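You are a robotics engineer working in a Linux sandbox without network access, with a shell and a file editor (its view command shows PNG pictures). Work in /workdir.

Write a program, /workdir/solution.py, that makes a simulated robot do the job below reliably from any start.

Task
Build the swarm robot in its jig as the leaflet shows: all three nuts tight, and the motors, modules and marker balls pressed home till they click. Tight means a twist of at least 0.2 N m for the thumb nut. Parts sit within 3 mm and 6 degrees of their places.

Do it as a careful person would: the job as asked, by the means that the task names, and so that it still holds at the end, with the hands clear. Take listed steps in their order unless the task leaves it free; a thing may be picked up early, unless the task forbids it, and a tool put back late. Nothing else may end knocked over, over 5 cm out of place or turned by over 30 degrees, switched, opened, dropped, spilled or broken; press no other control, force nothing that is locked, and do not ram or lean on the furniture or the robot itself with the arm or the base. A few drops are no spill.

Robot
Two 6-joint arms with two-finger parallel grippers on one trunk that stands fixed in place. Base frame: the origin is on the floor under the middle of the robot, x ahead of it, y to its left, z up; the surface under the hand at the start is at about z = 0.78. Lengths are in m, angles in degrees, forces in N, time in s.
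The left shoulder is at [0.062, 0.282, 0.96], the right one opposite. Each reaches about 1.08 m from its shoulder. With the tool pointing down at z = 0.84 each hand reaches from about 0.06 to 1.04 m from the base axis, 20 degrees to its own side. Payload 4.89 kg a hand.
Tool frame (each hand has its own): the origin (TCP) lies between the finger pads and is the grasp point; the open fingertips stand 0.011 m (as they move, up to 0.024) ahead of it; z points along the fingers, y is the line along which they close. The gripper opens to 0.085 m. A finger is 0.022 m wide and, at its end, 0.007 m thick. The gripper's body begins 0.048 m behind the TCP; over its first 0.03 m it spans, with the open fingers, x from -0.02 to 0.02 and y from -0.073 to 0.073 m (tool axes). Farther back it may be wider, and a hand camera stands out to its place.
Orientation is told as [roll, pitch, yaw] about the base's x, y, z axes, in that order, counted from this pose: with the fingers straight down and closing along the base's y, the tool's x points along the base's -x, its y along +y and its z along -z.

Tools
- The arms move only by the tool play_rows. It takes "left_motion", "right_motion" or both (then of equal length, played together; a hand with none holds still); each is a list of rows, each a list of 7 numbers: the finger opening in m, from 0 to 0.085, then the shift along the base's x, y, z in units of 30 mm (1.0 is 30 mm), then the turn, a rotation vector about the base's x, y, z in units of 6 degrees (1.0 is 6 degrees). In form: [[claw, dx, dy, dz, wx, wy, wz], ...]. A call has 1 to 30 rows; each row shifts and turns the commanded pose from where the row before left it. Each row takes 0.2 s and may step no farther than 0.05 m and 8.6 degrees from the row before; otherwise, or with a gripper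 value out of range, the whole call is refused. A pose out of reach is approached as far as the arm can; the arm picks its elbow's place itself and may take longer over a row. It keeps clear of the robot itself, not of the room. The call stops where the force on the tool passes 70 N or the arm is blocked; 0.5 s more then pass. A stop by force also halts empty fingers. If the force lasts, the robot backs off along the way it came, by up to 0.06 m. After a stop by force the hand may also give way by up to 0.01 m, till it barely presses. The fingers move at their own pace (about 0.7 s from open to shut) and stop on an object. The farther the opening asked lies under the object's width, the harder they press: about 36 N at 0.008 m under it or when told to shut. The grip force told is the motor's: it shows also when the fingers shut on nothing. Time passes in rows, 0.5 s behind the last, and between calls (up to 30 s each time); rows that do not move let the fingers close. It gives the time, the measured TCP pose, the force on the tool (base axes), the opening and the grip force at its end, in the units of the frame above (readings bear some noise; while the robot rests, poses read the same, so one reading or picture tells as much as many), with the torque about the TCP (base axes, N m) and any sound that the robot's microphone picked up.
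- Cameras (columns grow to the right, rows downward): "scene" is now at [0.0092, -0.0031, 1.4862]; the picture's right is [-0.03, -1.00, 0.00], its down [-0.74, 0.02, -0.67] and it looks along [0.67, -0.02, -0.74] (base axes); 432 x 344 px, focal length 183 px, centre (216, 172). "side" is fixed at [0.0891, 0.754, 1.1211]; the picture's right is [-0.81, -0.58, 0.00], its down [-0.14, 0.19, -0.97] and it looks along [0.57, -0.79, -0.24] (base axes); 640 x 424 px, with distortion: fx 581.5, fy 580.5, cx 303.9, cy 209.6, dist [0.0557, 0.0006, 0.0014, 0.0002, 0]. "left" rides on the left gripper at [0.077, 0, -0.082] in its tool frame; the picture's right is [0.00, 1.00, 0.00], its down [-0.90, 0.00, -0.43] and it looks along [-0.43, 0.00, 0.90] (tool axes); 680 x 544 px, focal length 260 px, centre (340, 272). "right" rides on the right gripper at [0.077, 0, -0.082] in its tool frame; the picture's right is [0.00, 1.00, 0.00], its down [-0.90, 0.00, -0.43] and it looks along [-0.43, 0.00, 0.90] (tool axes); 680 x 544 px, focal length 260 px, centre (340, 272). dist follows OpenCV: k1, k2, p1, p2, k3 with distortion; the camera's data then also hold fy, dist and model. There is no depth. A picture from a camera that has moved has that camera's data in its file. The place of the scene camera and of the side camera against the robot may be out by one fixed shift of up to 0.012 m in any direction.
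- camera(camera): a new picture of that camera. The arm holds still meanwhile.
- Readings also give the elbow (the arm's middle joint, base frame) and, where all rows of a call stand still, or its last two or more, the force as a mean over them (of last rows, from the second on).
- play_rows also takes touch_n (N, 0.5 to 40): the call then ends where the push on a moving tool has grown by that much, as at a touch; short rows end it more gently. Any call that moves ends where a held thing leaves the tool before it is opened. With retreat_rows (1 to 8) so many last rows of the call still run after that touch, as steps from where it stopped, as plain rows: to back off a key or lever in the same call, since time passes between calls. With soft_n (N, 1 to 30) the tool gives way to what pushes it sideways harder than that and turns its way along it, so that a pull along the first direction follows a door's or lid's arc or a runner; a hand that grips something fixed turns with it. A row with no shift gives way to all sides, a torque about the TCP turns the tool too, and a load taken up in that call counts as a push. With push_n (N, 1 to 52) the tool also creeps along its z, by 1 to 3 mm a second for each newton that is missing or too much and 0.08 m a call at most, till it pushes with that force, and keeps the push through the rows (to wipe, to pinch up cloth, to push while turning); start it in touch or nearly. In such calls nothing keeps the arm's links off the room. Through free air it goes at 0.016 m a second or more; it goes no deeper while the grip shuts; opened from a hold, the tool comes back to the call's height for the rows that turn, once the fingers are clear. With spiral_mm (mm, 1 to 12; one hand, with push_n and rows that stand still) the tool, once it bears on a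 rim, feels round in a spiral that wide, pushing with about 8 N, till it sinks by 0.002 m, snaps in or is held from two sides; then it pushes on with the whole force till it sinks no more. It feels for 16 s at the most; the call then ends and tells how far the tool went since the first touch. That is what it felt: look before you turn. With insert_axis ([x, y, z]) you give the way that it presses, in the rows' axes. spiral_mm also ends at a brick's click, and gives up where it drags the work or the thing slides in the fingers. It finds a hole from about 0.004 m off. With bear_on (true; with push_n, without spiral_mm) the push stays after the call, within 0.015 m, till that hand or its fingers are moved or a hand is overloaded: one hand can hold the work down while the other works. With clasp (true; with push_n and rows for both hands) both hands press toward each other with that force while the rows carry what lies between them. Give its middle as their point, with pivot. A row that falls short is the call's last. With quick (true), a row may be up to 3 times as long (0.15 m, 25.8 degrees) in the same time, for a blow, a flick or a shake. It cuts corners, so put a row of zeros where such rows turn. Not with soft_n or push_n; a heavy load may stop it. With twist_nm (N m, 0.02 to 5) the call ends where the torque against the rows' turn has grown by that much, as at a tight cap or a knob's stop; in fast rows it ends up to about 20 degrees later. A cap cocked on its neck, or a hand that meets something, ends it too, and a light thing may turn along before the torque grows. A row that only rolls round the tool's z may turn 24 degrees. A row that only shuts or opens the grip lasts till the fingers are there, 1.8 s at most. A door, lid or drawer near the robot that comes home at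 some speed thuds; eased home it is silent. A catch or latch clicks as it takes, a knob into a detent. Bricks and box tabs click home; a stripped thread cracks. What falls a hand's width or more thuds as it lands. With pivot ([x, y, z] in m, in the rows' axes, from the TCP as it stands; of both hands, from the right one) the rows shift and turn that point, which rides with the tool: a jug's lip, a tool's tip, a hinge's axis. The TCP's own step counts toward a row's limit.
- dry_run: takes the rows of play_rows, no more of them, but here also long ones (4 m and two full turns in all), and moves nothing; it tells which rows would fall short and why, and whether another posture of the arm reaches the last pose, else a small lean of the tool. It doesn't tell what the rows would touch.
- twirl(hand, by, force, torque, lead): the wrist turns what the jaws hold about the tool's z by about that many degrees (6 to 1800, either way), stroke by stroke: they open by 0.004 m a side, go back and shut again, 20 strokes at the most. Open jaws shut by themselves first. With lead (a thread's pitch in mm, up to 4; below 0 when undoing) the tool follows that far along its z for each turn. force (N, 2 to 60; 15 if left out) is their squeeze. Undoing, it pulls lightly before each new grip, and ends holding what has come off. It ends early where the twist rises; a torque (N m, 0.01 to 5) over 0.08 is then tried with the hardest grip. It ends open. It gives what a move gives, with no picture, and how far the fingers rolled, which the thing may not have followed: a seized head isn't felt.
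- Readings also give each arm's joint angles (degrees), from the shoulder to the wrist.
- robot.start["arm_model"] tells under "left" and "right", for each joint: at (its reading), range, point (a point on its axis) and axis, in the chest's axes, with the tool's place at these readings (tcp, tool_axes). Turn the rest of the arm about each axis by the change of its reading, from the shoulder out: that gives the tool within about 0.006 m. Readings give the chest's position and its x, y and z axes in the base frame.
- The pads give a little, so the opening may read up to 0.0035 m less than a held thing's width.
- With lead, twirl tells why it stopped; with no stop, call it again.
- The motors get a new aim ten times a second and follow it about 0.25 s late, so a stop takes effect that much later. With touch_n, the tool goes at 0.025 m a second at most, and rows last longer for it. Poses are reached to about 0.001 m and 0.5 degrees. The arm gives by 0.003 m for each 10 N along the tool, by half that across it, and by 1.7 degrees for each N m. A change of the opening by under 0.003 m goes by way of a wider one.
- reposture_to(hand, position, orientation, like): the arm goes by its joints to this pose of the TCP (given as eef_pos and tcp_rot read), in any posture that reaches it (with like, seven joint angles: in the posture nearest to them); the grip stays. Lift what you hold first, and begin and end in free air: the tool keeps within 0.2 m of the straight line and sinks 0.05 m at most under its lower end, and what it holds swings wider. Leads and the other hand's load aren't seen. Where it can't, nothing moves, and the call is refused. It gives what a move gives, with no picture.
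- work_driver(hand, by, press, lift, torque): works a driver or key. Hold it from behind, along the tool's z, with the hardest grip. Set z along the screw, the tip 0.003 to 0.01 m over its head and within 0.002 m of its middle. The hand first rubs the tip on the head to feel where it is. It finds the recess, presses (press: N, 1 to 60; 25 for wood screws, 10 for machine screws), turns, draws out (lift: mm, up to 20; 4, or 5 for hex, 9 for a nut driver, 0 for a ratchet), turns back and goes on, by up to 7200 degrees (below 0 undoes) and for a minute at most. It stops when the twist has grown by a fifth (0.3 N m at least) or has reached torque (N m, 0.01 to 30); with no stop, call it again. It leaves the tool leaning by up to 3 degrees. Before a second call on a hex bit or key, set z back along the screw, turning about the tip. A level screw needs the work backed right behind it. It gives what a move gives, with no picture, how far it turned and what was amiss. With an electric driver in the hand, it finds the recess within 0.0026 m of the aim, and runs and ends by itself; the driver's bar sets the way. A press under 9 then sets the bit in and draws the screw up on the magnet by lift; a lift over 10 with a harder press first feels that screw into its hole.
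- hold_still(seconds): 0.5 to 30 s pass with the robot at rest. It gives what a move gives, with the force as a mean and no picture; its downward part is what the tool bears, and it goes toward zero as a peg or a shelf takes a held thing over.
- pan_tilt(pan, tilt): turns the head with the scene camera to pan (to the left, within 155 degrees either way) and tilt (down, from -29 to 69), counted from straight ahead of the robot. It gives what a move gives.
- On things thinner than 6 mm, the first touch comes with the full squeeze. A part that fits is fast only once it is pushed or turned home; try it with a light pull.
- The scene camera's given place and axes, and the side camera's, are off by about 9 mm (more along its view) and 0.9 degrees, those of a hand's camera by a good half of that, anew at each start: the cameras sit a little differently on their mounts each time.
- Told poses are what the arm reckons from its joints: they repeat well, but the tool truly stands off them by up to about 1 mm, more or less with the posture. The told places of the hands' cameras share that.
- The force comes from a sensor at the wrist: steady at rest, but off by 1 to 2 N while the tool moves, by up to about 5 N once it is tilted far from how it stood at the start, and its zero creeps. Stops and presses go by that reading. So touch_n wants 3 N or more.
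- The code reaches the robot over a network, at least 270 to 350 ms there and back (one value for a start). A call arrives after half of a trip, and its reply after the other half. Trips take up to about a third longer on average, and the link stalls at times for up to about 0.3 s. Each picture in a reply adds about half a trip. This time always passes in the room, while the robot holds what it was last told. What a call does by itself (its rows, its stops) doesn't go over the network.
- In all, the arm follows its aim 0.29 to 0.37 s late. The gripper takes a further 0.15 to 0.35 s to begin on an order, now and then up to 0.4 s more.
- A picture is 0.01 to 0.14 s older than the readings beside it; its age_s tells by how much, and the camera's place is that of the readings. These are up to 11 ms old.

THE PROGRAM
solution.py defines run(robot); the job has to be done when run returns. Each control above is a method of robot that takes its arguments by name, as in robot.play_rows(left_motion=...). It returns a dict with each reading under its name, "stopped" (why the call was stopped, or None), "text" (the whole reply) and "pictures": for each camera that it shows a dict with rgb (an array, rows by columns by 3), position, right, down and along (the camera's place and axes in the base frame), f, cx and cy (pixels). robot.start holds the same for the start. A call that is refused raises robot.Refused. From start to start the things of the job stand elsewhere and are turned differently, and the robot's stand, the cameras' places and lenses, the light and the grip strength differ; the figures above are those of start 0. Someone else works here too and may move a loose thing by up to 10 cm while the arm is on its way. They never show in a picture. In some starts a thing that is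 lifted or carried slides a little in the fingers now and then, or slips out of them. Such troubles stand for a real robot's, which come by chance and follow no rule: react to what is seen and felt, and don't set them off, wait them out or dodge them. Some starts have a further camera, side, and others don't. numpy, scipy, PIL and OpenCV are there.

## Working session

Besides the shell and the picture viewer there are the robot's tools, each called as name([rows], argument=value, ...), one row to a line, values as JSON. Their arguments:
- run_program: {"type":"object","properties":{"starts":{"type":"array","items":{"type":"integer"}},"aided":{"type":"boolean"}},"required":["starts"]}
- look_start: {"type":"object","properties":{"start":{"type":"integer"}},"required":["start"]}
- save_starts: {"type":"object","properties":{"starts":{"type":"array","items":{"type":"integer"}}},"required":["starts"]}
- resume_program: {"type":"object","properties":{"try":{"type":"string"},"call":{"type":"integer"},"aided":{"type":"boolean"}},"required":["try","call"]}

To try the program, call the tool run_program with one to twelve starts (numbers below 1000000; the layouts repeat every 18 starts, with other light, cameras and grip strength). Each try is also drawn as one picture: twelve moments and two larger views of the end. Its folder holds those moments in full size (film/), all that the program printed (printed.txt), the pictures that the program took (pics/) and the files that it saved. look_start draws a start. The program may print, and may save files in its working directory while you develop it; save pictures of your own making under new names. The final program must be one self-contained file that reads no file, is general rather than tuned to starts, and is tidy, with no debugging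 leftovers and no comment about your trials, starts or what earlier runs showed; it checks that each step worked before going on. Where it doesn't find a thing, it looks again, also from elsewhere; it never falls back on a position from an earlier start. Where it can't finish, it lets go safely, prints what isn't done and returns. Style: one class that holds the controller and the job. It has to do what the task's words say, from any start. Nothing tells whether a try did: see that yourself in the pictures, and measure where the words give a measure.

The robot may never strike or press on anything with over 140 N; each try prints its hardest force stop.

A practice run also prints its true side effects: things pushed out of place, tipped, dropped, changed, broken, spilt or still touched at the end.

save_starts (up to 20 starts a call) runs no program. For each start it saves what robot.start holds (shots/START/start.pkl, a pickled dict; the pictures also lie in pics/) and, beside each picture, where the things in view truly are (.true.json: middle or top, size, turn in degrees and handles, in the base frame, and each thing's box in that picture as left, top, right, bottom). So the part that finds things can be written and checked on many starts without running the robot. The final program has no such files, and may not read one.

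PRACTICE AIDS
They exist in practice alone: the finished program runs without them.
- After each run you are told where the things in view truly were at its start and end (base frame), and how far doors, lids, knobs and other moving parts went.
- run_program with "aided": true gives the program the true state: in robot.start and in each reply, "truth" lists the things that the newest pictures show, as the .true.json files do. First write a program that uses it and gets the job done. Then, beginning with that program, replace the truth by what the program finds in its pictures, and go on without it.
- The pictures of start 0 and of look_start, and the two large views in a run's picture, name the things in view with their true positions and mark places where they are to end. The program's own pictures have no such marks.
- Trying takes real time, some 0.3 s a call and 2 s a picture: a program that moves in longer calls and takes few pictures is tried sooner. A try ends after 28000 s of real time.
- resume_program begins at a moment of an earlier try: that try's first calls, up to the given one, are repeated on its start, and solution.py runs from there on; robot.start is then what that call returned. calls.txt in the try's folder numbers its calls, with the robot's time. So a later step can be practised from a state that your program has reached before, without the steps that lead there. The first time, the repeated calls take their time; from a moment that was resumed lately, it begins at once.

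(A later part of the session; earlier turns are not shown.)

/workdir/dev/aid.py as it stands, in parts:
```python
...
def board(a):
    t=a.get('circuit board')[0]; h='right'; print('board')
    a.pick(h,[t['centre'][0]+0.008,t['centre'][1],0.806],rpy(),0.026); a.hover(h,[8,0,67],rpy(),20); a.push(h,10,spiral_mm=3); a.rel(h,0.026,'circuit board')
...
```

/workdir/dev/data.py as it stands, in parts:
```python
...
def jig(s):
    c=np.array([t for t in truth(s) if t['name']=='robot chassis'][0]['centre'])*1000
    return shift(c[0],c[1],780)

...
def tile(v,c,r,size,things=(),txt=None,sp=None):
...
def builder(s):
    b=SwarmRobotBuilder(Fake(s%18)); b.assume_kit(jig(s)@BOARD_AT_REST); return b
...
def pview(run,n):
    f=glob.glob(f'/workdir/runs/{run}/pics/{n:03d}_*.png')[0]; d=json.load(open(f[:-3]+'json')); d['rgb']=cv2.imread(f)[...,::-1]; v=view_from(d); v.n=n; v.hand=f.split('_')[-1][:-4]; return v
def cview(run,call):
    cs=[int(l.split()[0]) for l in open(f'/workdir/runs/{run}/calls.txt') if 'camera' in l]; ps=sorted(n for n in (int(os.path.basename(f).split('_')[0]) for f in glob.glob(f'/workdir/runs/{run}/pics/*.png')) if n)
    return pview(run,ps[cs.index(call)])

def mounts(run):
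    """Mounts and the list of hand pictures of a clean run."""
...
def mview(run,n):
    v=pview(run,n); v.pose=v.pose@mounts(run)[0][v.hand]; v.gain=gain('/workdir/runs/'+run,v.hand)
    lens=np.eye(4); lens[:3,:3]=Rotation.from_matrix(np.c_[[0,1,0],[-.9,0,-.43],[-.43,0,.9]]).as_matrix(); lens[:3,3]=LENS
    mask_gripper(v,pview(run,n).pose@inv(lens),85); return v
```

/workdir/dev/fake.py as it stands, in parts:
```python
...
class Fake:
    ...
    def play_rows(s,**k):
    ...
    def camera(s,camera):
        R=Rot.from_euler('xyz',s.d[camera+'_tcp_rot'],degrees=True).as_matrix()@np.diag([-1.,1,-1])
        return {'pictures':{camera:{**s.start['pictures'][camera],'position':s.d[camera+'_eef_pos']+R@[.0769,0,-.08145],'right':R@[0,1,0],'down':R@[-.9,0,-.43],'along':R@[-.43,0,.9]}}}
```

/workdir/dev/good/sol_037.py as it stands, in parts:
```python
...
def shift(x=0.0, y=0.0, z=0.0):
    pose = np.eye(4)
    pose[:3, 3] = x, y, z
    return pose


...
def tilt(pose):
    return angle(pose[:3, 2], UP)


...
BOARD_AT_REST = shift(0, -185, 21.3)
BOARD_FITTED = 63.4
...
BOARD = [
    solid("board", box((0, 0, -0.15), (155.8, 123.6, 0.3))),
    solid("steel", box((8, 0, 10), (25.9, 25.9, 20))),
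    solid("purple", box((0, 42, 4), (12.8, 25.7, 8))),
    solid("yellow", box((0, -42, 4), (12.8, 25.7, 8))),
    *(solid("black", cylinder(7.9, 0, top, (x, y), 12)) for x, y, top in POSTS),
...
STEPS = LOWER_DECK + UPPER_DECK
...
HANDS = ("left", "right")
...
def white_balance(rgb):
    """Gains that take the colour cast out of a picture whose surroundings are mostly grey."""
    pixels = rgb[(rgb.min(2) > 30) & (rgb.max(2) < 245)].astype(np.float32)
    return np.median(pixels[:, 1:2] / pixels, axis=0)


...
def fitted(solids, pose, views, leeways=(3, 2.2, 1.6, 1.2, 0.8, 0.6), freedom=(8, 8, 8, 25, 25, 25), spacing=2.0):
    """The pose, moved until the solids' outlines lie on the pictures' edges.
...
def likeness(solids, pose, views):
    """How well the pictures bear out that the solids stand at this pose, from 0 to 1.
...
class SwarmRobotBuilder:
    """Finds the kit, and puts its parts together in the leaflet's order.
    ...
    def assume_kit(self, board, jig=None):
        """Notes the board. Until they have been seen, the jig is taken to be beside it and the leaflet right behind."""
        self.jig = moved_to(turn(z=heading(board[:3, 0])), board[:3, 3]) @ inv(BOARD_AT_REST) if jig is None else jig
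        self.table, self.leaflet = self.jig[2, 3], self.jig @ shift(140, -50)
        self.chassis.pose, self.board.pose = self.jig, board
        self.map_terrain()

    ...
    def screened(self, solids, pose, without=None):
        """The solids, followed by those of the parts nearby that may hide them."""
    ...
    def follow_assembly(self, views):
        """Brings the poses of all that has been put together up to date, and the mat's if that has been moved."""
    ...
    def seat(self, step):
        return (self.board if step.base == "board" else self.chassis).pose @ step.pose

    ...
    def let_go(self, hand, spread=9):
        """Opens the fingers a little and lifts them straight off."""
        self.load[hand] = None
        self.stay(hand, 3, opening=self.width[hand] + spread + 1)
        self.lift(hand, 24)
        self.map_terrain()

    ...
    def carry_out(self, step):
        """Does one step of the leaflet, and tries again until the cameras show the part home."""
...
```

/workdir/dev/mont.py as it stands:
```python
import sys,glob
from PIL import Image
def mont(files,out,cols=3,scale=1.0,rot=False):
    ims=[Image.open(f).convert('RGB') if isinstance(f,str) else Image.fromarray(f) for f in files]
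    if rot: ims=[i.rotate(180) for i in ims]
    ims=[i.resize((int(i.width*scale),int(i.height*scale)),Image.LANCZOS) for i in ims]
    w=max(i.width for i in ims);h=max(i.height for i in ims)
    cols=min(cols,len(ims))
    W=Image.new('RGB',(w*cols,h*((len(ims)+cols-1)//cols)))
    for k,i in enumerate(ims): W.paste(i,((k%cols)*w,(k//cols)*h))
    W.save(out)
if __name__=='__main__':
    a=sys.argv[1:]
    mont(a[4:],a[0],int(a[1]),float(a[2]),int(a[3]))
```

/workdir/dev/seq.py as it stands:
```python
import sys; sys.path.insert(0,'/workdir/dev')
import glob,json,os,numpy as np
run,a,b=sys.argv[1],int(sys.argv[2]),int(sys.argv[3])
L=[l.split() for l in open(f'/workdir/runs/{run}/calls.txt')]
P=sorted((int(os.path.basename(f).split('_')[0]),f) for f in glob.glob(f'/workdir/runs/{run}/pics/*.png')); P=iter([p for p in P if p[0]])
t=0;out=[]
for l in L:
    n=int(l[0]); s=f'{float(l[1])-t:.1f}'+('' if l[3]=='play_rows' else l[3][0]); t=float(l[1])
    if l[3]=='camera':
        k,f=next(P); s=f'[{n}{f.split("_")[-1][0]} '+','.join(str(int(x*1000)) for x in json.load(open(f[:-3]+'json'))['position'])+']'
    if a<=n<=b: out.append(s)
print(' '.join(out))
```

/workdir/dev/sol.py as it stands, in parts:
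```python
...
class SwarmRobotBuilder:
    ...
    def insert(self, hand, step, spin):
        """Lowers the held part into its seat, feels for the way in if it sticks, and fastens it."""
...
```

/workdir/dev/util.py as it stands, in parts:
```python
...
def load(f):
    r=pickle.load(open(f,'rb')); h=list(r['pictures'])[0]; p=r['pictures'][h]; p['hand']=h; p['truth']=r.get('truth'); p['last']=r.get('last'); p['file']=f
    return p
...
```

View /workdir/dev/o.png

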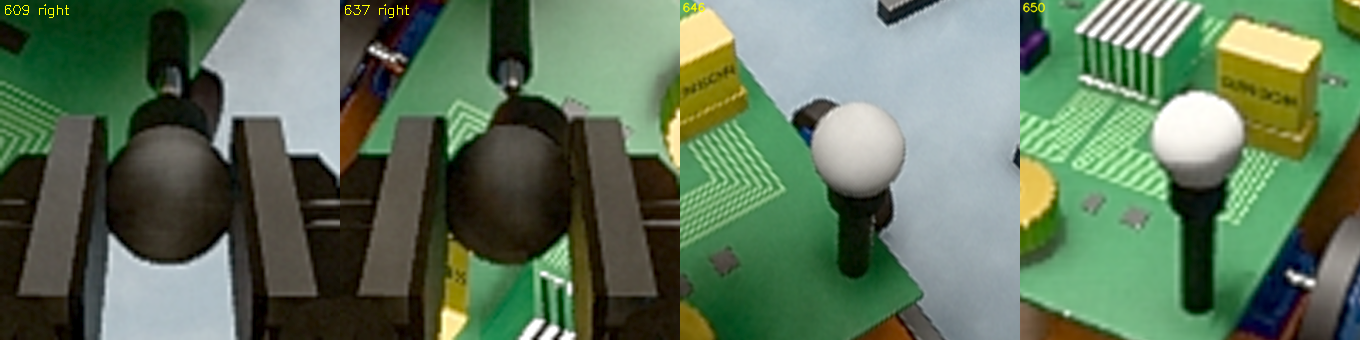

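```bash
cd /workdir && cat > solution.py <<'E'
def run(robot):
    h = "right"
    def go(tag, rows, **k):
        r = robot.play_rows(right_motion=rows, **k) if rows else robot.start
        print(tag, r["t"], [round(x*1000,1) for x in r[h+"_eef_pos"]], r[h+"_tcp_rot"], "F", r[h+"_force"], "w", r[h+"_grip_width"], r.get("heard"), (r["stopped"] or "")[28:90])
        return r
    go("start", None)
    if robot.start["t"] > 1000:
        go("open", [[0.029,0,0,0,0,0,0]]*3)
        for i in range(2):
            go("up", [[0.029,0,0,8/30,0,0,0]]*3+[[0.029,0,0,0,0,0,0]])
        print(sorted(robot.camera(camera=h)))
        return
    w = 0.011
    go("lower", [[w,0,0,-2/30,0,0,0]]*7, touch_n=4)
    go("push", [[w,0,0,0,0,0,0]]*5, push_n=26)
    go("spiral", [[w,0,0,0,0,0,0]]*5, push_n=30, spiral_mm=4)
    robot.camera(camera=h)
    go("open", [[0.03,0,0,0,0,0,0]]*3)
    for i in range(2):
        go("up", [[0.03,0,0,8/30,0,0,0]]*3+[[0.03,0,0,0,0,0,0]])
    go("wide", [[0.085,0,0,0,0,0,0]]*3)
    robot.camera(camera=h)
    go("side", [[0.085,0,0,1,0,0,0]]+[[0.085,-1,-0.7,0,0,0,0]]*4+[[0.085,0,0,0,0,0,0]])
    robot.camera(camera=h)
E
```

```text
(no output)
```

resume_program(try="037_start1035", call=149)

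```text
start 1035: the program ran to its end; ended at 305 s after 11 calls; force stops 0; side effects: none; picture: runs/038_start1035/film.png
truly, at the start (base frame, m): battery pack middle [0.653, 0.353, 0.8], turned 36.0 degrees; spacer middle [0.471, 0.187, 0.798], turned -101.0 degrees; spacer middle [0.581, 0.09, 0.807], turned -30.0 degrees; spacer middle [0.648, 0.442, 0.798], turned -162.0 degrees; circuit board middle [0.63, -0.205, 0.82], turned -90.0 degrees; gear motor middle [0.727, 0.14, 0.805], turned 109.0 degrees; gear motor middle [0.521, -0.4, 0.801], turned -81.0 degrees; thumb nut middle [0.488, 0.33, 0.789], turned 154.0 degrees; thumb nut middle [0.663, 0.097, 0.796], turned -43.0 degrees; thumb nut middle [0.491, 0.232, 0.791], turned 99.0 degrees; radio module middle [0.486, 0.059, 0.794], turned 69.0 degrees; sensor module middle [0.697, -0.445, 0.794], turned -10.0 degrees; marker ball middle [0.475, -0.178, 0.793], turned 94.0 degrees; marker ball middle [0.461, -0.408, 0.793], turned -38.0 degrees; marker ball middle [0.716, -0.304, 0.802], turned -141.0 degrees; robot chassis middle [0.63, -0.02, 0.823], turned -90.0 degrees
truly, at the end (base frame, m): battery pack middle [0.653, 0.353, 0.8], turned 36.0 degrees; spacer middle [0.471, 0.187, 0.798], turned -101.0 degrees; spacer middle [0.581, 0.09, 0.807], turned -30.0 degrees; spacer middle [0.648, 0.442, 0.798], turned -162.0 degrees; circuit board middle [0.63, -0.205, 0.82], turned -90.0 degrees; gear motor middle [0.609, 0.026, 0.816], turned -90.0 degrees; gear motor middle [0.609, -0.067, 0.817], turned -90.0 degrees; thumb nut middle [0.488, 0.33, 0.789], turned 154.0 degrees; thumb nut middle [0.663, 0.097, 0.796], turned -43.0 degrees; thumb nut middle [0.491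, 0.233, 0.791], turned 98.0 degrees; radio module middle [0.486, 0.059, 0.794], turned 69.0 degrees; sensor module middle [0.697, -0.445, 0.794], turned -10.0 degrees; marker ball middle [0.475, -0.178, 0.793], turned 94.0 degrees; marker ball middle [0.461, -0.408, 0.793], turned -38.0 degrees; marker ball middle [0.716, -0.304, 0.802], turned -140.0 degrees; robot chassis middle [0.631, -0.021, 0.823], turned -90.0 degrees
start 280.8 [608.3, -62.1, 850.6] [-0.4, 0.0, -89.6] F [0.2, -0.5, 0.2] w 0.0201 None 
lower 282.5 [608.4, -62.0, 846.2] [-0.4, 0.1, -89.6] F [0.1, 0.6, 1.1] w 0.0201 None ): the force on the tool changed by as much as was asked; the 
push 284.4 [608.7, -63.0, 840.5] [-0.2, 0.8, -89.6] F [-4.3, -5.1, 19.2] w 0.0201 None 
spiral 293.6 [608.7, -64.6, 838.2] [0.1, -4.0, -89.9] F [-1.0, -0.9, 2.9] w 0.0201 None ): it sank and bears again, or is held from two sides; the com
open 296.0 [608.8, -64.7, 837.2] [0.1, -4.0, -89.9] F [-0.2, -0.3, 0.6] w 0.0299 None 
up 297.8 [609.7, -64.8, 861.5] [0.1, -4.0, -89.9] F [-0.9, -0.3, 1.0] w 0.0299 None 
up 299.5 [609.4, -64.8, 885.3] [0.1, -4.0, -89.9] F [-0.6, -0.1, 0.4] w 0.0299 None 
wide 301.8 [609.4, -64.8, 885.3] [0.1, -4.0, -89.9] F [-1.0, -0.2, 0.7] w 0.0852 None 
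side 304.3 [488.8, -149.1, 915.3] [0.2, -3.9, -89.9] F [-0.5, -0.1, 1.5] w 0.0852 None
```

resume_program(try="037_start1037", call=641)

```text
start 1037: the program ran to its end; ended at 1924 s after 4 calls; force stops 0; side effects: none; picture: runs/039_start1037/film.png
truly, at the start (base frame, m): battery pack middle [0.582, 0.263, 0.8], turned 118.0 degrees; spacer middle [0.63, 0.1, 0.807], turned 26.0 degrees; spacer middle [0.416, 0.074, 0.807], turned 155.0 degrees; spacer middle [0.387, 0.395, 0.787], turned -135.0 degrees; circuit board middle [0.53, -0.205, 0.82], turned -90.0 degrees; gear motor middle [0.462, 0.397, 0.796], turned -178.0 degrees; gear motor middle [0.566, -0.478, 0.796], turned 0.0 degrees; thumb nut middle [0.649, -0.025, 0.796], turned 92.0 degrees; thumb nut middle [0.388, 0.266, 0.789], turned -170.0 degrees; thumb nut middle [0.493, 0.181, 0.796], turned 6.0 degrees; radio module middle [0.41, 0.222, 0.803], turned -100.0 degrees; sensor module middle [0.407, -0.283, 0.803], turned 167.0 degrees; marker ball middle [0.645, -0.149, 0.802], turned 83.0 degrees; marker ball middle [0.385, -0.237, 0.793], turned 77.0 degrees; marker ball middle [0.387, -0.099, 0.793], turned -3.0 degrees; robot chassis middle [0.53, -0.02, 0.823], turned -90.0 degrees
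truly, at the end (base frame, m): battery pack middle [0.562, -0.021, 0.817], turned -90.0 degrees; spacer middle [0.592, 0.029, 0.823], turned 61.0 degrees; spacer middle [0.592, -0.071, 0.823], turned 152.0 degrees; spacer middle [0.468, -0.021, 0.823], turned -106.0 degrees; circuit board middle [0.53, -0.02, 0.862], turned -90.0 degrees; gear motor middle [0.508, 0.026, 0.816], turned -90.0 degrees; gear motor middle [0.508, -0.068, 0.816], turned -90.0 degrees; thumb nut middle [0.592, 0.029, 0.85], turned 79.0 degrees; thumb nut middle [0.468, -0.021, 0.85], turned 99.0 degrees; thumb nut middle [0.592, -0.071, 0.85], turned -69.0 degrees; radio module middle [0.53, 0.022, 0.859], turned -90.0 degrees; sensor module middle [0.53, -0.062, 0.859], turned -90.0 degrees; marker ball middle [0.598, -0.02, 0.883], turned 118.0 degrees; marker ball middle [0.468, -0.072, 0.889], turned 95.0 degrees; marker ball middle [0.468, 0.032, 0.877], turned -8.0 degrees; robot chassis middle [0.53, -0.021, 0.823], turned -90.0 degrees
start 1917.4 [468.5, -71.8, 867.3] [0.2, 0.2, 29.4] F [-1.7, -0.3, 1.1] w 0.0133 None ): it sank and bears again, or is held from two sides; the com
open 1919.4 [468.4, -71.8, 866.9] [0.2, 0.2, 29.4] F [-1.7, 0.1, 0.4] w 0.0289 None 
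up 1921.2 [469.6, -72.2, 890.6] [0.2, 0.2, 29.4] F [-1.2, -0.5, -2.7] w 0.0289 None 
up 1923.1 [469.5, -72.0, 915.0] [0.2, 0.2, 29.4] F [-0.8, 0.4, -1.9] w 0.0289 None 
['pictures', 'stopped', 'taken', 'text']
```

```bash
cd /workdir; cat > solution.py <<'E'
def run(robot):
    h = "right"
    def go(tag, rows, **k):
        r = robot.play_rows(right_motion=rows, **k) if rows else robot.start
        print(tag, r["t"], [round(x*1000,1) for x in r[h+"_eef_pos"]], r[h+"_tcp_rot"], "F", r[h+"_force"], "w", r[h+"_grip_width"], r.get("heard"), (r["stopped"] or "")[28:90])
        return r
    print([l for l in robot.start["text"].splitlines() if not l.startswith(("left_", "right_", "chest", "head"))])
    go("open", [[0.035,0,0,0,0,0,0]]*3)
    go("up", [[0.035,0,0,7/30,0,0,0]]*6+[[0.035,0,0,0,0,0,0]])
    go("grip", [[0.01,0,0,0,0,0,0]]*3)
    go("pull", [[0.01,0,0,1/30,0,0,0]]*5+[[0.01,0,0,0,0,0,0]]*3)
E
python3 - <<'E'
import sys; sys.path.insert(0,'/workdir/dev')
from data import *
run='038_start1035'
ns=sorted(int(os.path.basename(f)[:3]) for f in glob.glob(f'/workdir/runs/{run}/pics/*_right.png'))[-3:]
ims=[tile(cview('037_start1035',148),np.array([608,-65,833.]),55,340)]+[tile(pview(run,n),np.array([608,-65,816.]),55,340) for n in ns]
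cv2.imwrite('/workdir/dev/o.png',np.hstack(ims)[...,::-1])
E
```

```text
(no output)
```

resume_program(try="037_start1037", call=641)

```text
start 1037: the program ran to its end; ended at 1927 s after 4 calls; force stops 0; side effects: bot ball is still touched; picture: runs/040_start1037/film.png
truly, at the start (base frame, m): battery pack middle [0.582, 0.263, 0.8], turned 118.0 degrees; spacer middle [0.63, 0.1, 0.807], turned 26.0 degrees; spacer middle [0.416, 0.074, 0.807], turned 155.0 degrees; spacer middle [0.387, 0.395, 0.787], turned -135.0 degrees; circuit board middle [0.53, -0.205, 0.82], turned -90.0 degrees; gear motor middle [0.462, 0.397, 0.796], turned -178.0 degrees; gear motor middle [0.566, -0.478, 0.796], turned 0.0 degrees; thumb nut middle [0.649, -0.025, 0.796], turned 92.0 degrees; thumb nut middle [0.388, 0.266, 0.789], turned -170.0 degrees; thumb nut middle [0.493, 0.181, 0.796], turned 6.0 degrees; radio module middle [0.41, 0.222, 0.803], turned -100.0 degrees; sensor module middle [0.407, -0.283, 0.803], turned 167.0 degrees; marker ball middle [0.645, -0.149, 0.802], turned 83.0 degrees; marker ball middle [0.385, -0.237, 0.793], turned 77.0 degrees; marker ball middle [0.387, -0.099, 0.793], turned -3.0 degrees; robot chassis middle [0.53, -0.02, 0.823], turned -90.0 degrees
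truly, at the end (base frame, m): battery pack middle [0.562, -0.021, 0.817], turned -90.0 degrees; spacer middle [0.592, 0.029, 0.823], turned 61.0 degrees; spacer middle [0.592, -0.071, 0.823], turned 152.0 degrees; spacer middle [0.468, -0.021, 0.823], turned -106.0 degrees; circuit board middle [0.53, -0.02, 0.862], turned -90.0 degrees; gear motor middle [0.508, 0.026, 0.816], turned -90.0 degrees; gear motor middle [0.508, -0.068, 0.816], turned -90.0 degrees; thumb nut middle [0.592, 0.029, 0.85], turned 79.0 degrees; thumb nut middle [0.468, -0.021, 0.85], turned 99.0 degrees; thumb nut middle [0.592, -0.071, 0.85], turned -69.0 degrees; radio module middle [0.53, 0.022, 0.859], turned -90.0 degrees; sensor module middle [0.53, -0.062, 0.859], turned -90.0 degrees; marker ball middle [0.598, -0.02, 0.883], turned 118.0 degrees; marker ball middle [0.468, -0.072, 0.893], turned 95.0 degrees; marker ball middle [0.468, 0.032, 0.877], turned -8.0 degrees; robot chassis middle [0.53, -0.021, 0.823], turned -90.0 degrees
['t: 1917.4', "right joints allow a turn about the tool's z of: [170.0, -170.0]", 'the right tool went since the first touch: [-0.0021, -0.0025, -0.0413]', 'stopped in row 5 (right hand): it sank and bears again, or is held from two sides; the commanded pose is now the measured one']
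open 1919.4 [468.6, -72.1, 866.3] [0.2, 0.2, 29.4] F [-1.0, -0.2, -1.4] w 0.035 None 
up 1921.8 [469.0, -72.2, 908.8] [0.2, 0.2, 29.4] F [-1.2, 0.0, -2.1] w 0.035 None 
grip 1924.3 [469.1, -72.1, 908.8] [0.2, 0.2, 29.4] F [-1.5, 0.4, -2.0] w 0.0186 None 
pull 1926.9 [469.0, -72.0, 913.4] [0.2, 0.2, 29.4] F [-1.5, 0.0, -2.2] w 0.0186 None
```

View /workdir/dev/o.png

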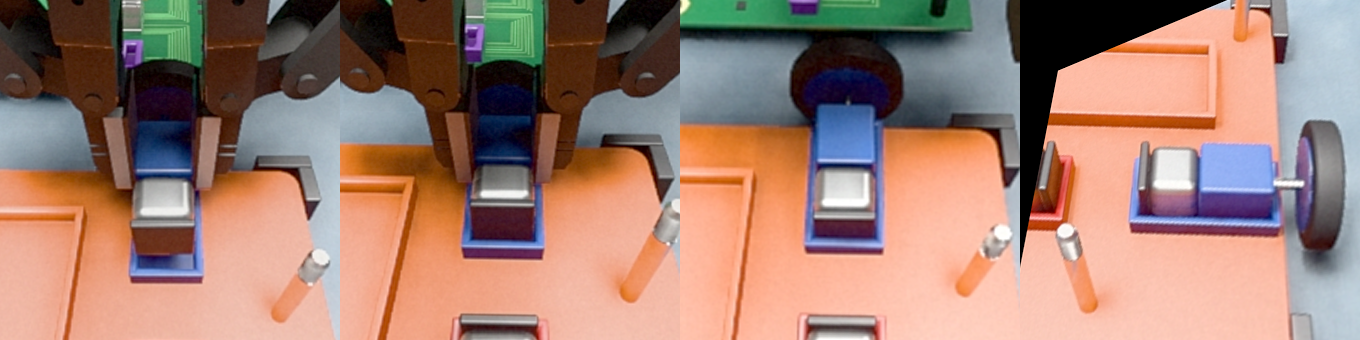

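```bash
cd /workdir; cat > solution.py <<'E'
def run(robot):
    h = "right"
    def go(tag, rows, **k):
        r = robot.play_rows(right_motion=rows, **k) if rows else robot.start
        print(tag, r["t"], [round(x*1000,1) for x in r[h+"_eef_pos"]], r[h+"_tcp_rot"], "F", r[h+"_force"], "w", r[h+"_grip_width"], r.get("heard"), (r["stopped"] or "")[28:60])
        return r
    if robot.start["t"] > 1000:
        go("open", [[0.035,0,0,0,0,0,0]]*3)
        go("up", [[0.035,0,0,7/30,0,0,0]]*10+[[0.035,0,0,0,0,0,0]])
        go("shut", [[0,0,0,0,0,0,0]]*3)
        go("touch", [[0,0,0,-2/30,0,0,0]]*8, touch_n=4)
        r = go("press", [[0,0,0,0,0,0,0]]*6, push_n=38)
        for i in range(3):
            r = go("up", [[0,0,0,(0.94-r[h+"_eef_pos"][2])/0.09,0,0,0]]*3+[[0,0,0,0,0,0,0]])
        go("open", [[0.035,0,0,0,0,0,0]]*3)
        go("down", [[0.035,0,0,(0.909-r[h+"_eef_pos"][2])/0.15,0,0,0]]*5+[[0.035,0,0,0,0,0,0]])
        go("grip", [[0.01,0,0,0,0,0,0]]*3)
        go("pull", [[0.01,0,0,1/30,0,0,0]]*5+[[0.01,0,0,0,0,0,0]]*3)
        return
    w = 0.011
    go("lower", [[w,0,0,-2/30,0,0,0]]*7, touch_n=4)
    go("push", [[w,0,0,0,0,0,0]]*5, push_n=26)
    go("spiral", [[w,0,0,0,0,0,0]]*5, push_n=30, spiral_mm=4)
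    go("open", [[0.03,0,0,0,0,0,0]]*3)
    go("up", [[0.03,0,0,9/30,0,0,0]]*3+[[0.03,0,0,0,4/6,0,0]]+[[0.03,0,0,0,0,0,0]])
    go("shut", [[0,0,0,0,0,0,0]]*3)
    go("touch", [[0,0,0,-2/30,0,0,0]]*9, touch_n=4)
    go("press", [[0,0,0,0,0,0,0]]*6, push_n=38)
E
```

```text
(no output)
```

resume_program(try="037_start1037", call=641)

```text
start 1037: the program ran to its end; ended at 1945 s after 12 calls; force stops 0; side effects: bot ball is still touched; picture: runs/041_start1037/film.png
truly, at the start (base frame, m): battery pack middle [0.582, 0.263, 0.8], turned 118.0 degrees; spacer middle [0.63, 0.1, 0.807], turned 26.0 degrees; spacer middle [0.416, 0.074, 0.807], turned 155.0 degrees; spacer middle [0.387, 0.395, 0.787], turned -135.0 degrees; circuit board middle [0.53, -0.205, 0.82], turned -90.0 degrees; gear motor middle [0.462, 0.397, 0.796], turned -178.0 degrees; gear motor middle [0.566, -0.478, 0.796], turned 0.0 degrees; thumb nut middle [0.649, -0.025, 0.796], turned 92.0 degrees; thumb nut middle [0.388, 0.266, 0.789], turned -170.0 degrees; thumb nut middle [0.493, 0.181, 0.796], turned 6.0 degrees; radio module middle [0.41, 0.222, 0.803], turned -100.0 degrees; sensor module middle [0.407, -0.283, 0.803], turned 167.0 degrees; marker ball middle [0.645, -0.149, 0.802], turned 83.0 degrees; marker ball middle [0.385, -0.237, 0.793], turned 77.0 degrees; marker ball middle [0.387, -0.099, 0.793], turned -3.0 degrees; robot chassis middle [0.53, -0.02, 0.823], turned -90.0 degrees
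truly, at the end (base frame, m): battery pack middle [0.562, -0.021, 0.818], turned -90.0 degrees; spacer middle [0.592, 0.03, 0.823], turned 61.0 degrees; spacer middle [0.592, -0.071, 0.824], turned 152.0 degrees; spacer middle [0.468, -0.02, 0.825], turned -106.0 degrees; circuit board middle [0.53, -0.02, 0.863], turned -90.0 degrees; gear motor middle [0.508, 0.027, 0.817], turned -90.0 degrees; gear motor middle [0.508, -0.067, 0.818], turned -90.0 degrees; thumb nut middle [0.592, 0.03, 0.85], turned 79.0 degrees; thumb nut middle [0.468, -0.02, 0.852], turned 99.0 degrees; thumb nut middle [0.592, -0.07, 0.851], turned -69.0 degrees; radio module middle [0.53, 0.023, 0.86], turned -90.0 degrees; sensor module middle [0.53, -0.061, 0.861], turned -90.0 degrees; marker ball middle [0.598, -0.019, 0.883], turned 118.0 degrees; marker ball middle [0.468, -0.071, 0.891], turned 95.0 degrees; marker ball middle [0.468, 0.033, 0.878], turned -8.0 degrees; robot chassis middle [0.53, -0.02, 0.824], turned -90.0 degrees
open 1919.4 [468.6, -72.1, 866.3] [0.2, 0.2, 29.4] F [-1.0, -0.2, -1.4] w 0.035 None 
up 1922.7 [468.7, -72.3, 936.9] [0.2, 0.2, 29.4] F [-1.0, 0.4, -1.4] w 0.035 None 
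shut 1925.3 [468.7, -72.2, 936.8] [0.2, 0.2, 29.4] F [-0.8, 0.9, -1.6] w 0.0 None 
touch 1928.0 [469.2, -71.8, 925.5] [0.2, 0.2, 29.4] F [-1.5, 0.1, -1.7] w 0.0 snap ): the force on the tool changed
press 1930.2 [469.2, -71.8, 925.0] [0.0, -0.2, 29.4] F [-5.5, -5.2, 37.6] w 0.0 None 
up 1932.1 [469.2, -71.6, 925.5] [0.2, 0.1, 29.3] F [0.6, -0.6, 3.3] w 0.0 None 
up 1933.9 [469.0, -71.7, 937.3] [0.3, 0.3, 29.4] F [-1.1, -0.2, -1.9] w 0.0 None 
up 1935.7 [469.0, -71.5, 940.4] [0.3, 0.3, 29.4] F [-1.6, 0.0, -2.6] w 0.0 None 
open 1938.0 [469.0, -71.5, 940.3] [0.3, 0.3, 29.4] F [-1.0, -0.2, -2.2] w 0.035 None 
down 1940.2 [468.6, -71.7, 908.4] [0.3, 0.3, 29.4] F [-0.9, -0.4, -2.0] w 0.035 None 
grip 1942.5 [468.6, -71.7, 908.5] [0.3, 0.3, 29.4] F [-0.4, -0.3, -1.6] w 0.0186 None 
pull 1945.1 [469.4, -71.4, 911.2] [0.4, 0.2, 29.4] F [1.9, 3.4, -8.1] w 0.0186 None
```

resume_program(try="037_start1035", call=149)

```text
start 1035: the program ran to its end; ended at 305 s after 8 calls; force stops 0; side effects: bot motor blue is still touched; picture: runs/042_start1035/film.png
truly, at the start (base frame, m): battery pack middle [0.653, 0.353, 0.8], turned 36.0 degrees; spacer middle [0.471, 0.187, 0.798], turned -101.0 degrees; spacer middle [0.581, 0.09, 0.807], turned -30.0 degrees; spacer middle [0.648, 0.442, 0.798], turned -162.0 degrees; circuit board middle [0.63, -0.205, 0.82], turned -90.0 degrees; gear motor middle [0.727, 0.14, 0.805], turned 109.0 degrees; gear motor middle [0.521, -0.4, 0.801], turned -81.0 degrees; thumb nut middle [0.488, 0.33, 0.789], turned 154.0 degrees; thumb nut middle [0.663, 0.097, 0.796], turned -43.0 degrees; thumb nut middle [0.491, 0.232, 0.791], turned 99.0 degrees; radio module middle [0.486, 0.059, 0.794], turned 69.0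 degrees; sensor module middle [0.697, -0.445, 0.794], turned -10.0 degrees; marker ball middle [0.475, -0.178, 0.793], turned 94.0 degrees; marker ball middle [0.461, -0.408, 0.793], turned -38.0 degrees; marker ball middle [0.716, -0.304, 0.802], turned -141.0 degrees; robot chassis middle [0.63, -0.02, 0.823], turned -90.0 degrees
truly, at the end (base frame, m): battery pack middle [0.653, 0.353, 0.8], turned 36.0 degrees; spacer middle [0.471, 0.187, 0.798], turned -101.0 degrees; spacer middle [0.581, 0.09, 0.807], turned -30.0 degrees; spacer middle [0.648, 0.442, 0.798], turned -162.0 degrees; circuit board middle [0.63, -0.205, 0.82], turned -90.0 degrees; gear motor middle [0.609, 0.026, 0.816], turned -90.0 degrees; gear motor middle [0.609, -0.068, 0.816], turned -89.0 degrees; thumb nut middle [0.488, 0.33, 0.789], turned 154.0 degrees; thumb nut middle [0.663, 0.097, 0.796], turned -43.0 degrees; thumb nut middle [0.491, 0.233, 0.791], turned 98.0 degrees; radio module middle [0.486, 0.059, 0.794], turned 69.0 degrees; sensor module middle [0.697, -0.445, 0.794], turned -10.0 degrees; marker ball middle [0.475, -0.178, 0.793], turned 94.0 degrees; marker ball middle [0.461, -0.408, 0.793], turned -38.0 degrees; marker ball middle [0.716, -0.304, 0.802], turned -140.0 degrees; robot chassis middle [0.631, -0.021, 0.823], turned -90.0 degrees
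lower 282.5 [608.4, -62.0, 846.2] [-0.4, 0.1, -89.6] F [0.1, 0.6, 1.1] w 0.0201 None ): the force on the tool changed
push 284.4 [608.7, -63.0, 840.5] [-0.2, 0.8, -89.6] F [-4.3, -5.1, 19.2] w 0.0201 None 
spiral 293.6 [608.7, -64.6, 838.2] [0.1, -4.0, -89.9] F [-1.0, -0.9, 2.9] w 0.0201 None ): it sank and bears again, or i
open 295.5 [609.7, -64.7, 837.1] [0.1, -4.0, -89.9] F [0.0, -0.4, 0.7] w 0.0299 None 
up 297.5 [609.6, -64.8, 864.6] [0.2, 0.0, -89.8] F [-0.8, -0.7, 0.5] w 0.0299 None 
shut 299.6 [609.6, -64.8, 864.6] [0.2, 0.0, -89.8] F [-0.5, -0.6, 0.3] w 0.0 None 
touch 302.3 [609.7, -65.0, 850.6] [0.2, 0.0, -89.8] F [-0.1, 0.2, 0.6] w 0.0 snap ): the force on the tool changed
press 304.4 [609.8, -64.8, 849.9] [0.4, 0.0, -89.8] F [-9.0, -5.2, 38.8] w 0.0 None
```

```bash
cd /workdir && cp dev/good/sol_037.py solution.py; cat > dev/t43.py <<'E'
import sys; sys.path.insert(0,'/workdir/dev')
from data import *
run='037_start1037'
b=builder(1037); b.board.pose=b.jig@shift(z=BOARD_FITTED)
for p,s in zip(b.parts[1:],STEPS):
    p.pose=b.seat(s); p.home=s
part,step=b.parts[-1],STEPS[-1]; part.home=None; ims=[]
for c0 in (646,659,672,711):
    V=[mview(run,cview(run,c).n) for c in (c0,c0+2,c0+4)]
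    b.follow_assembly(V); kind,seat=part.kind,b.seat(step); print(c0,'board',b.board.pose[:3,3])
    for height in (0,6):
        guess=shift(z=height)@seat
        pose=fitted(b.screened(kind.solids,guess,part),guess,V,(2,1.4,1,.6),(3,3,4,1,1,3))
        print('  ',height,round(likeness(b.screened(kind.solids,pose,part),pose,V),2),pose[:3,3],(pose-seat)[:3,3],tilt(pose))
        if c0==659 and height==0: ims=[tile(v,pose[:3,3]-(0,0,8),28,340,[(kind.solids,pose)]) for v in V]+[tile(v,b.board.pose[:3,3],110,340,[(b.screened(BOARD,b.board.pose,b.board),b.board.pose)]) for v in V]
cv2.imwrite('/workdir/dev/o.png',np.vstack([np.hstack(ims[:3]),np.hstack(ims[3:])])[...,::-1])
E
python3 dev/t43.py; python3 dev/seq.py 037_start1037 855 892
```

```text
646 board [530.88 -19.19 842.45]
   0 0.45 [469.1  -71.2  892.19] [0.2  0.   0.93] 0.09367828962992909
   6 0.18 [469.17 -70.61 896.52] [0.27 0.6  5.27] 0.1430807507104501
659 board [531.28 -18.89 842.43]
   0 0.44 [469.51 -70.91 892.14] [0.2  0.02 0.9 ] 0.08798927882186826
   6 0.2 [469.47 -70.3  896.55] [0.16 0.62 5.31] 0.120855681875638
672 board [531.57 -18.79 842.29]
   0 0.44 [469.75 -70.81 891.97] [0.16 0.02 0.88] 0.12121934103860102
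   6 0.22 [469.68 -70.13 896.39] [0.08 0.7  5.3 ] 0.08874513825193497
711 board [531.61 -18.43 842.48]
   0 0.43 [469.87 -70.4  892.13] [0.18 0.13 0.85] 0.04506175553920363
   6 0.21 [469.72 -69.87 896.65] [0.03 0.66 5.36] 0.08153540335053319
2.7 [856r 465,-174,1041] 2.4 [858r 313,-147,1041] 2.3 1.4 2.7 2.2 3.0 1.8 1.8 2.0 [867r 384,-11,1041] 2.7 [869r 464,-175,1041] 2.4 [871r 312,-148,1040] 3.1 1.4 2.8 2.2 2.9 1.8 1.8 1.8 [880r 384,-9,1042] 2.6 [882r 464,-174,1041] 2.5 [884r 312,-147,1041] 3.0 1.5 2.7 2.3 3.1 1.9 1.9 3.5
```

View /workdir/dev/o.png

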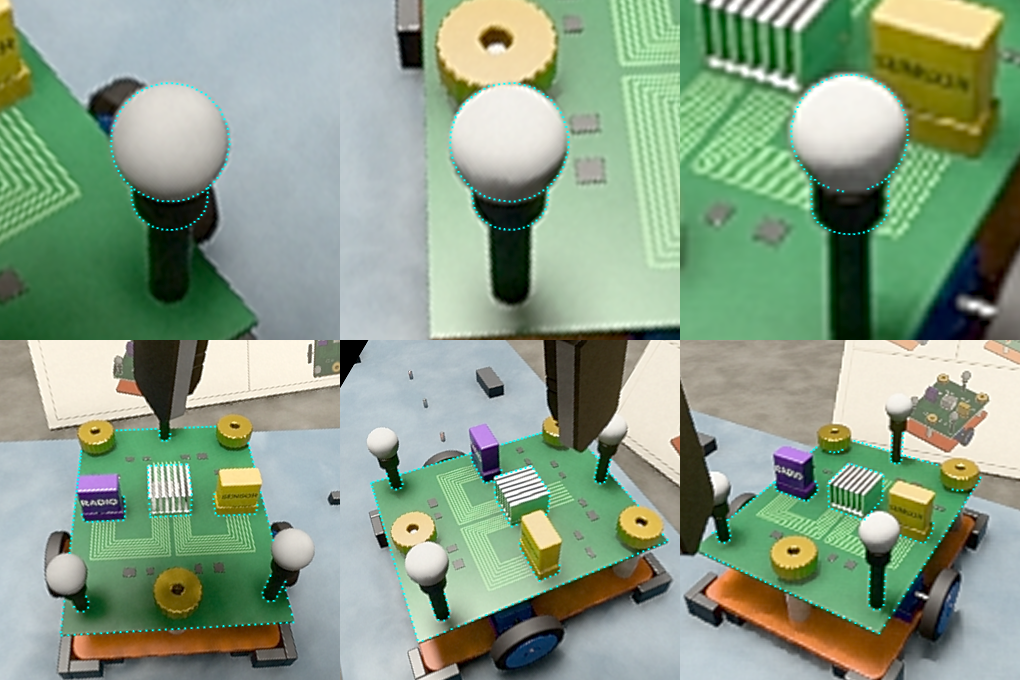

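```bash
cd /workdir && cp dev/good/sol_037.py solution.py; cat > dev/r1037.py <<'E'


def run(robot):
    import pickle
    start0 = pickle.load(open('/workdir/shots/11/start.pkl', 'rb'))
    real = robot.start
    robot.start = {**start0, "pictures": start0["pictures"]}
    b = SwarmRobotBuilder(robot)
    take = b.take_in
    def take_in(r):
        print(r["t"], [round(x*1000,1) for x in r["right_eef_pos"]], r["right_force"], r["right_grip_width"], r.get("heard") or "", (r["stopped"] or "")[28:50])
        return take(r)
    b.take_in = take_in
    b.take_in(real); b.aim = dict(b.tool)
    M = pickle.load(open('/workdir/runs/037_start1037/mounts.pkl', 'rb'))
    for h in HANDS:
        b.camera[h].mount = M[h]
        b.camera[h].gain = white_balance(cv2.imread(f'/workdir/runs/037_start1037/pics/000_{h}.png')[..., ::-1])
    b.assume_kit(shift(530, -20, 780) @ BOARD_AT_REST); b.leaflet = b.jig @ shift(180)
    b.board.pose = b.jig @ shift(z=BOARD_FITTED)
    for p, s in zip(b.parts[1:], STEPS):
        p.pose, p.home = b.seat(s), s
    b.parts[-1].home = None
    b.let_go("right")
    globals()["ATTEMPTS"] = 2
    try:
        b.carry_out(STEPS[-1])
    except RuntimeError as e:
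        print(e)
E
cat dev/r1037.py >> solution.py
```

```text
(no output)
```

resume_program(try="037_start1037", call=641)

```text
start 1037: the program ran to its end; ended at 1956 s after 22 calls; force stops 0; side effects: none; picture: runs/043_start1037/film.png
truly, at the start (base frame, m): battery pack middle [0.582, 0.263, 0.8], turned 118.0 degrees; spacer middle [0.63, 0.1, 0.807], turned 26.0 degrees; spacer middle [0.416, 0.074, 0.807], turned 155.0 degrees; spacer middle [0.387, 0.395, 0.787], turned -135.0 degrees; circuit board middle [0.53, -0.205, 0.82], turned -90.0 degrees; gear motor middle [0.462, 0.397, 0.796], turned -178.0 degrees; gear motor middle [0.566, -0.478, 0.796], turned 0.0 degrees; thumb nut middle [0.649, -0.025, 0.796], turned 92.0 degrees; thumb nut middle [0.388, 0.266, 0.789], turned -170.0 degrees; thumb nut middle [0.493, 0.181, 0.796], turned 6.0 degrees; radio module middle [0.41, 0.222, 0.803], turned -100.0 degrees; sensor module middle [0.407, -0.283, 0.803], turned 167.0 degrees; marker ball middle [0.645, -0.149, 0.802], turned 83.0 degrees; marker ball middle [0.385, -0.237, 0.793], turned 77.0 degrees; marker ball middle [0.387, -0.099, 0.793], turned -3.0 degrees; robot chassis middle [0.53, -0.02, 0.823], turned -90.0 degrees
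truly, at the end (base frame, m): battery pack middle [0.562, -0.021, 0.817], turned -90.0 degrees; spacer middle [0.592, 0.03, 0.823], turned 61.0 degrees; spacer middle [0.592, -0.07, 0.823], turned 152.0 degrees; spacer middle [0.468, -0.02, 0.823], turned -106.0 degrees; circuit board middle [0.53, -0.02, 0.862], turned -90.0 degrees; gear motor middle [0.508, 0.027, 0.816], turned -90.0 degrees; gear motor middle [0.508, -0.067, 0.816], turned -90.0 degrees; thumb nut middle [0.592, 0.03, 0.85], turned 79.0 degrees; thumb nut middle [0.468, -0.02, 0.85], turned 99.0 degrees; thumb nut middle [0.592, -0.07, 0.85], turned -69.0 degrees; radio module middle [0.53, 0.023, 0.859], turned -90.0 degrees; sensor module middle [0.53, -0.062, 0.859], turned -90.0 degrees; marker ball middle [0.598, -0.02, 0.883], turned 118.0 degrees; marker ball middle [0.468, -0.072, 0.889], turned 95.0 degrees; marker ball middle [0.468, 0.032, 0.877], turned -8.0 degrees; robot chassis middle [0.53, -0.02, 0.823], turned -90.0 degrees
1917.4 [468.5, -71.8, 867.3] [-1.7, -0.3, 1.1] 0.0133  ): it sank and bears a
1920.0 [468.4, -71.7, 867.3] [-1.1, -0.6, -0.5] 0.0228  
1921.7 [469.1, -71.9, 890.9] [-1.5, 0.4, -2.4] 0.0228  
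1923.4 [469.1, -71.8, 939.1] [-1.7, 0.0, -2.1] 0.0228  
1925.4 [463.4, 27.0, 974.7] [-1.7, 0.0, -1.4] 0.0847  
1928.5 [543.7, -137.4, 974.9] [-1.3, 0.4, -2.0] 0.0847  
1931.2 [391.3, -110.5, 974.8] [-0.7, -0.2, -1.5] 0.0847  
1934.6 [468.9, -72.2, 939.6] [-1.2, 0.3, -2.3] 0.0  
1936.2 [467.7, -71.2, 937.7] [-0.7, -0.3, -1.7] 0.0  
1939.1 [468.4, -71.1, 925.7] [-1.2, -0.4, -1.2] 0.0 snap ): the force on the to
1941.2 [468.6, -70.7, 924.9] [-8.1, -5.0, 39.3] 0.0  
1944.1 [469.4, -70.8, 925.8] [-0.8, -0.3, -1.5] 0.0099  
1945.9 [468.0, -71.4, 932.1] [-1.5, 0.4, -2.9] 0.0099  
1947.8 [469.5, -70.5, 950.2] [-1.1, -0.6, -2.3] 0.0099  
1949.6 [463.1, 27.3, 974.5] [-1.5, 0.2, -1.3] 0.0851  
1952.7 [543.6, -136.5, 975.0] [-2.1, 0.2, -2.3] 0.0851  
1955.5 [390.8, -109.2, 974.5] [-1.6, 0.6, -1.7] 0.0851
```

```bash
cd /workdir; cat > solution.py <<'E'
def run(robot):
    h = "right"
    def go(tag, rows, **k):
        r = robot.play_rows(right_motion=rows, **k) if rows else robot.start
        print(tag, r["t"], [round(x*1000,1) for x in r[h+"_eef_pos"]], r[h+"_tcp_rot"], "F", r[h+"_force"], "w", r[h+"_grip_width"], r.get("heard"), (r["stopped"] or "")[28:60])
        return r
    go("start", None)
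    r = go("open", [[0.035,0,0,0,0,0,0]]*3)
    go("down", [[0.035,0,0,(0.909-r[h+"_eef_pos"][2])/0.15,0,0,0]]*5+[[0.035,0,0,0,0,0,0]])
    go("grip", [[0.01,0,0,0,0,0,0]]*3)
    go("pull", [[0.01,0,0,1/30,0,0,0]]*5+[[0.01,0,0,0,0,0,0]]*3)
E
sed -n 650,655p runs/037_start1037/calls.txt
```

```text
650 1931.2 s camera
651 1934.2 s play_rows
652 1935.6 s play_rows
653 1938.3 s play_rows
654 1940.6 s play_rows
655 1943.5 s play_rows
```

resume_program(try="037_start1037", call=652)

```text
start 1037: the program ran to its end; ended at 1945 s after 4 calls; force stops 0; side effects: bot ball is still touched; picture: runs/044_start1037/film.png
truly, at the start (base frame, m): battery pack middle [0.582, 0.263, 0.8], turned 118.0 degrees; spacer middle [0.63, 0.1, 0.807], turned 26.0 degrees; spacer middle [0.416, 0.074, 0.807], turned 155.0 degrees; spacer middle [0.387, 0.395, 0.787], turned -135.0 degrees; circuit board middle [0.53, -0.205, 0.82], turned -90.0 degrees; gear motor middle [0.462, 0.397, 0.796], turned -178.0 degrees; gear motor middle [0.566, -0.478, 0.796], turned 0.0 degrees; thumb nut middle [0.649, -0.025, 0.796], turned 92.0 degrees; thumb nut middle [0.388, 0.266, 0.789], turned -170.0 degrees; thumb nut middle [0.493, 0.181, 0.796], turned 6.0 degrees; radio module middle [0.41, 0.222, 0.803], turned -100.0 degrees; sensor module middle [0.407, -0.283, 0.803], turned 167.0 degrees; marker ball middle [0.645, -0.149, 0.802], turned 83.0 degrees; marker ball middle [0.385, -0.237, 0.793], turned 77.0 degrees; marker ball middle [0.387, -0.099, 0.793], turned -3.0 degrees; robot chassis middle [0.53, -0.02, 0.823], turned -90.0 degrees
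truly, at the end (base frame, m): battery pack middle [0.562, -0.02, 0.818], turned -90.0 degrees; spacer middle [0.592, 0.03, 0.823], turned 61.0 degrees; spacer middle [0.592, -0.071, 0.824], turned 152.0 degrees; spacer middle [0.468, -0.02, 0.825], turned -106.0 degrees; circuit board middle [0.53, -0.02, 0.863], turned -90.0 degrees; gear motor middle [0.508, 0.026, 0.819], turned -91.0 degrees; gear motor middle [0.508, -0.067, 0.818], turned -90.0 degrees; thumb nut middle [0.592, 0.03, 0.85], turned 79.0 degrees; thumb nut middle [0.468, -0.02, 0.852], turned 99.0 degrees; thumb nut middle [0.592, -0.07, 0.851], turned -69.0 degrees; radio module middle [0.53, 0.023, 0.86], turned -90.0 degrees; sensor module middle [0.53, -0.062, 0.861], turned -90.0 degrees; marker ball middle [0.599, -0.02, 0.883], turned 118.0 degrees; marker ball middle [0.469, -0.072, 0.891], turned 96.0 degrees; marker ball middle [0.468, 0.032, 0.879], turned -8.0 degrees; robot chassis middle [0.53, -0.02, 0.824], turned -90.0 degrees
start 1935.6 [468.3, -72.6, 937.9] [0.3, -0.1, 30.0] F [-0.8, -0.1, -1.8] w 0.0 None 
open 1937.8 [468.3, -72.6, 937.9] [0.3, -0.1, 30.0] F [-0.9, 0.2, -2.0] w 0.035 None 
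down 1940.1 [468.7, -72.4, 908.6] [0.3, -0.1, 30.0] F [-1.0, -0.1, -1.9] w 0.035 None 
grip 1942.3 [468.6, -72.2, 908.7] [0.3, -0.1, 30.0] F [-1.3, 0.9, -1.5] w 0.0186 None 
pull 1945.0 [469.1, -71.7, 911.3] [0.3, 0.0, 30.0] F [1.4, 1.4, -7.1] w 0.0186 None
```

```bash
cd /workdir; cat > solution.py <<'E'
def run(robot):
    r = robot.start
    print(r["t"], r["right_eef_pos"], r["right_force"], r["right_grip_width"], r.get("heard"))
E
```

```text
(no output)
```

resume_program(try="037_start1037", call=642)

```text
start 1037: the program ran to its end; ended at 1920 s after 0 calls; force stops 0; side effects: bot pcb is still touched; picture: runs/045_start1037/film.png
truly, at the start (base frame, m): battery pack middle [0.582, 0.263, 0.8], turned 118.0 degrees; spacer middle [0.63, 0.1, 0.807], turned 26.0 degrees; spacer middle [0.416, 0.074, 0.807], turned 155.0 degrees; spacer middle [0.387, 0.395, 0.787], turned -135.0 degrees; circuit board middle [0.53, -0.205, 0.82], turned -90.0 degrees; gear motor middle [0.462, 0.397, 0.796], turned -178.0 degrees; gear motor middle [0.566, -0.478, 0.796], turned 0.0 degrees; thumb nut middle [0.649, -0.025, 0.796], turned 92.0 degrees; thumb nut middle [0.388, 0.266, 0.789], turned -170.0 degrees; thumb nut middle [0.493, 0.181, 0.796], turned 6.0 degrees; radio module middle [0.41, 0.222, 0.803], turned -100.0 degrees; sensor module middle [0.407, -0.283, 0.803], turned 167.0 degrees; marker ball middle [0.645, -0.149, 0.802], turned 83.0 degrees; marker ball middle [0.385, -0.237, 0.793], turned 77.0 degrees; marker ball middle [0.387, -0.099, 0.793], turned -3.0 degrees; robot chassis middle [0.53, -0.02, 0.823], turned -90.0 degrees
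truly, at the end (base frame, m): battery pack middle [0.562, -0.021, 0.817], turned -90.0 degrees; spacer middle [0.592, 0.029, 0.823], turned 61.0 degrees; spacer middle [0.592, -0.071, 0.823], turned 152.0 degrees; spacer middle [0.468, -0.021, 0.823], turned -106.0 degrees; circuit board middle [0.53, -0.02, 0.862], turned -90.0 degrees; gear motor middle [0.508, 0.026, 0.816], turned -90.0 degrees; gear motor middle [0.508, -0.068, 0.816], turned -90.0 degrees; thumb nut middle [0.592, 0.029, 0.85], turned 79.0 degrees; thumb nut middle [0.468, -0.021, 0.85], turned 99.0 degrees; thumb nut middle [0.592, -0.071, 0.85], turned -69.0 degrees; radio module middle [0.53, 0.022, 0.859], turned -90.0 degrees; sensor module middle [0.53, -0.062, 0.859], turned -90.0 degrees; marker ball middle [0.598, -0.02, 0.883], turned 118.0 degrees; marker ball middle [0.468, -0.072, 0.888], turned 95.0 degrees; marker ball middle [0.468, 0.032, 0.877], turned -8.0 degrees; robot chassis middle [0.53, -0.021, 0.823], turned -90.0 degrees
1919.4 [0.4685, -0.072, 0.8673] [-1.3, -0.2, 1.5] 0.0228 None
```

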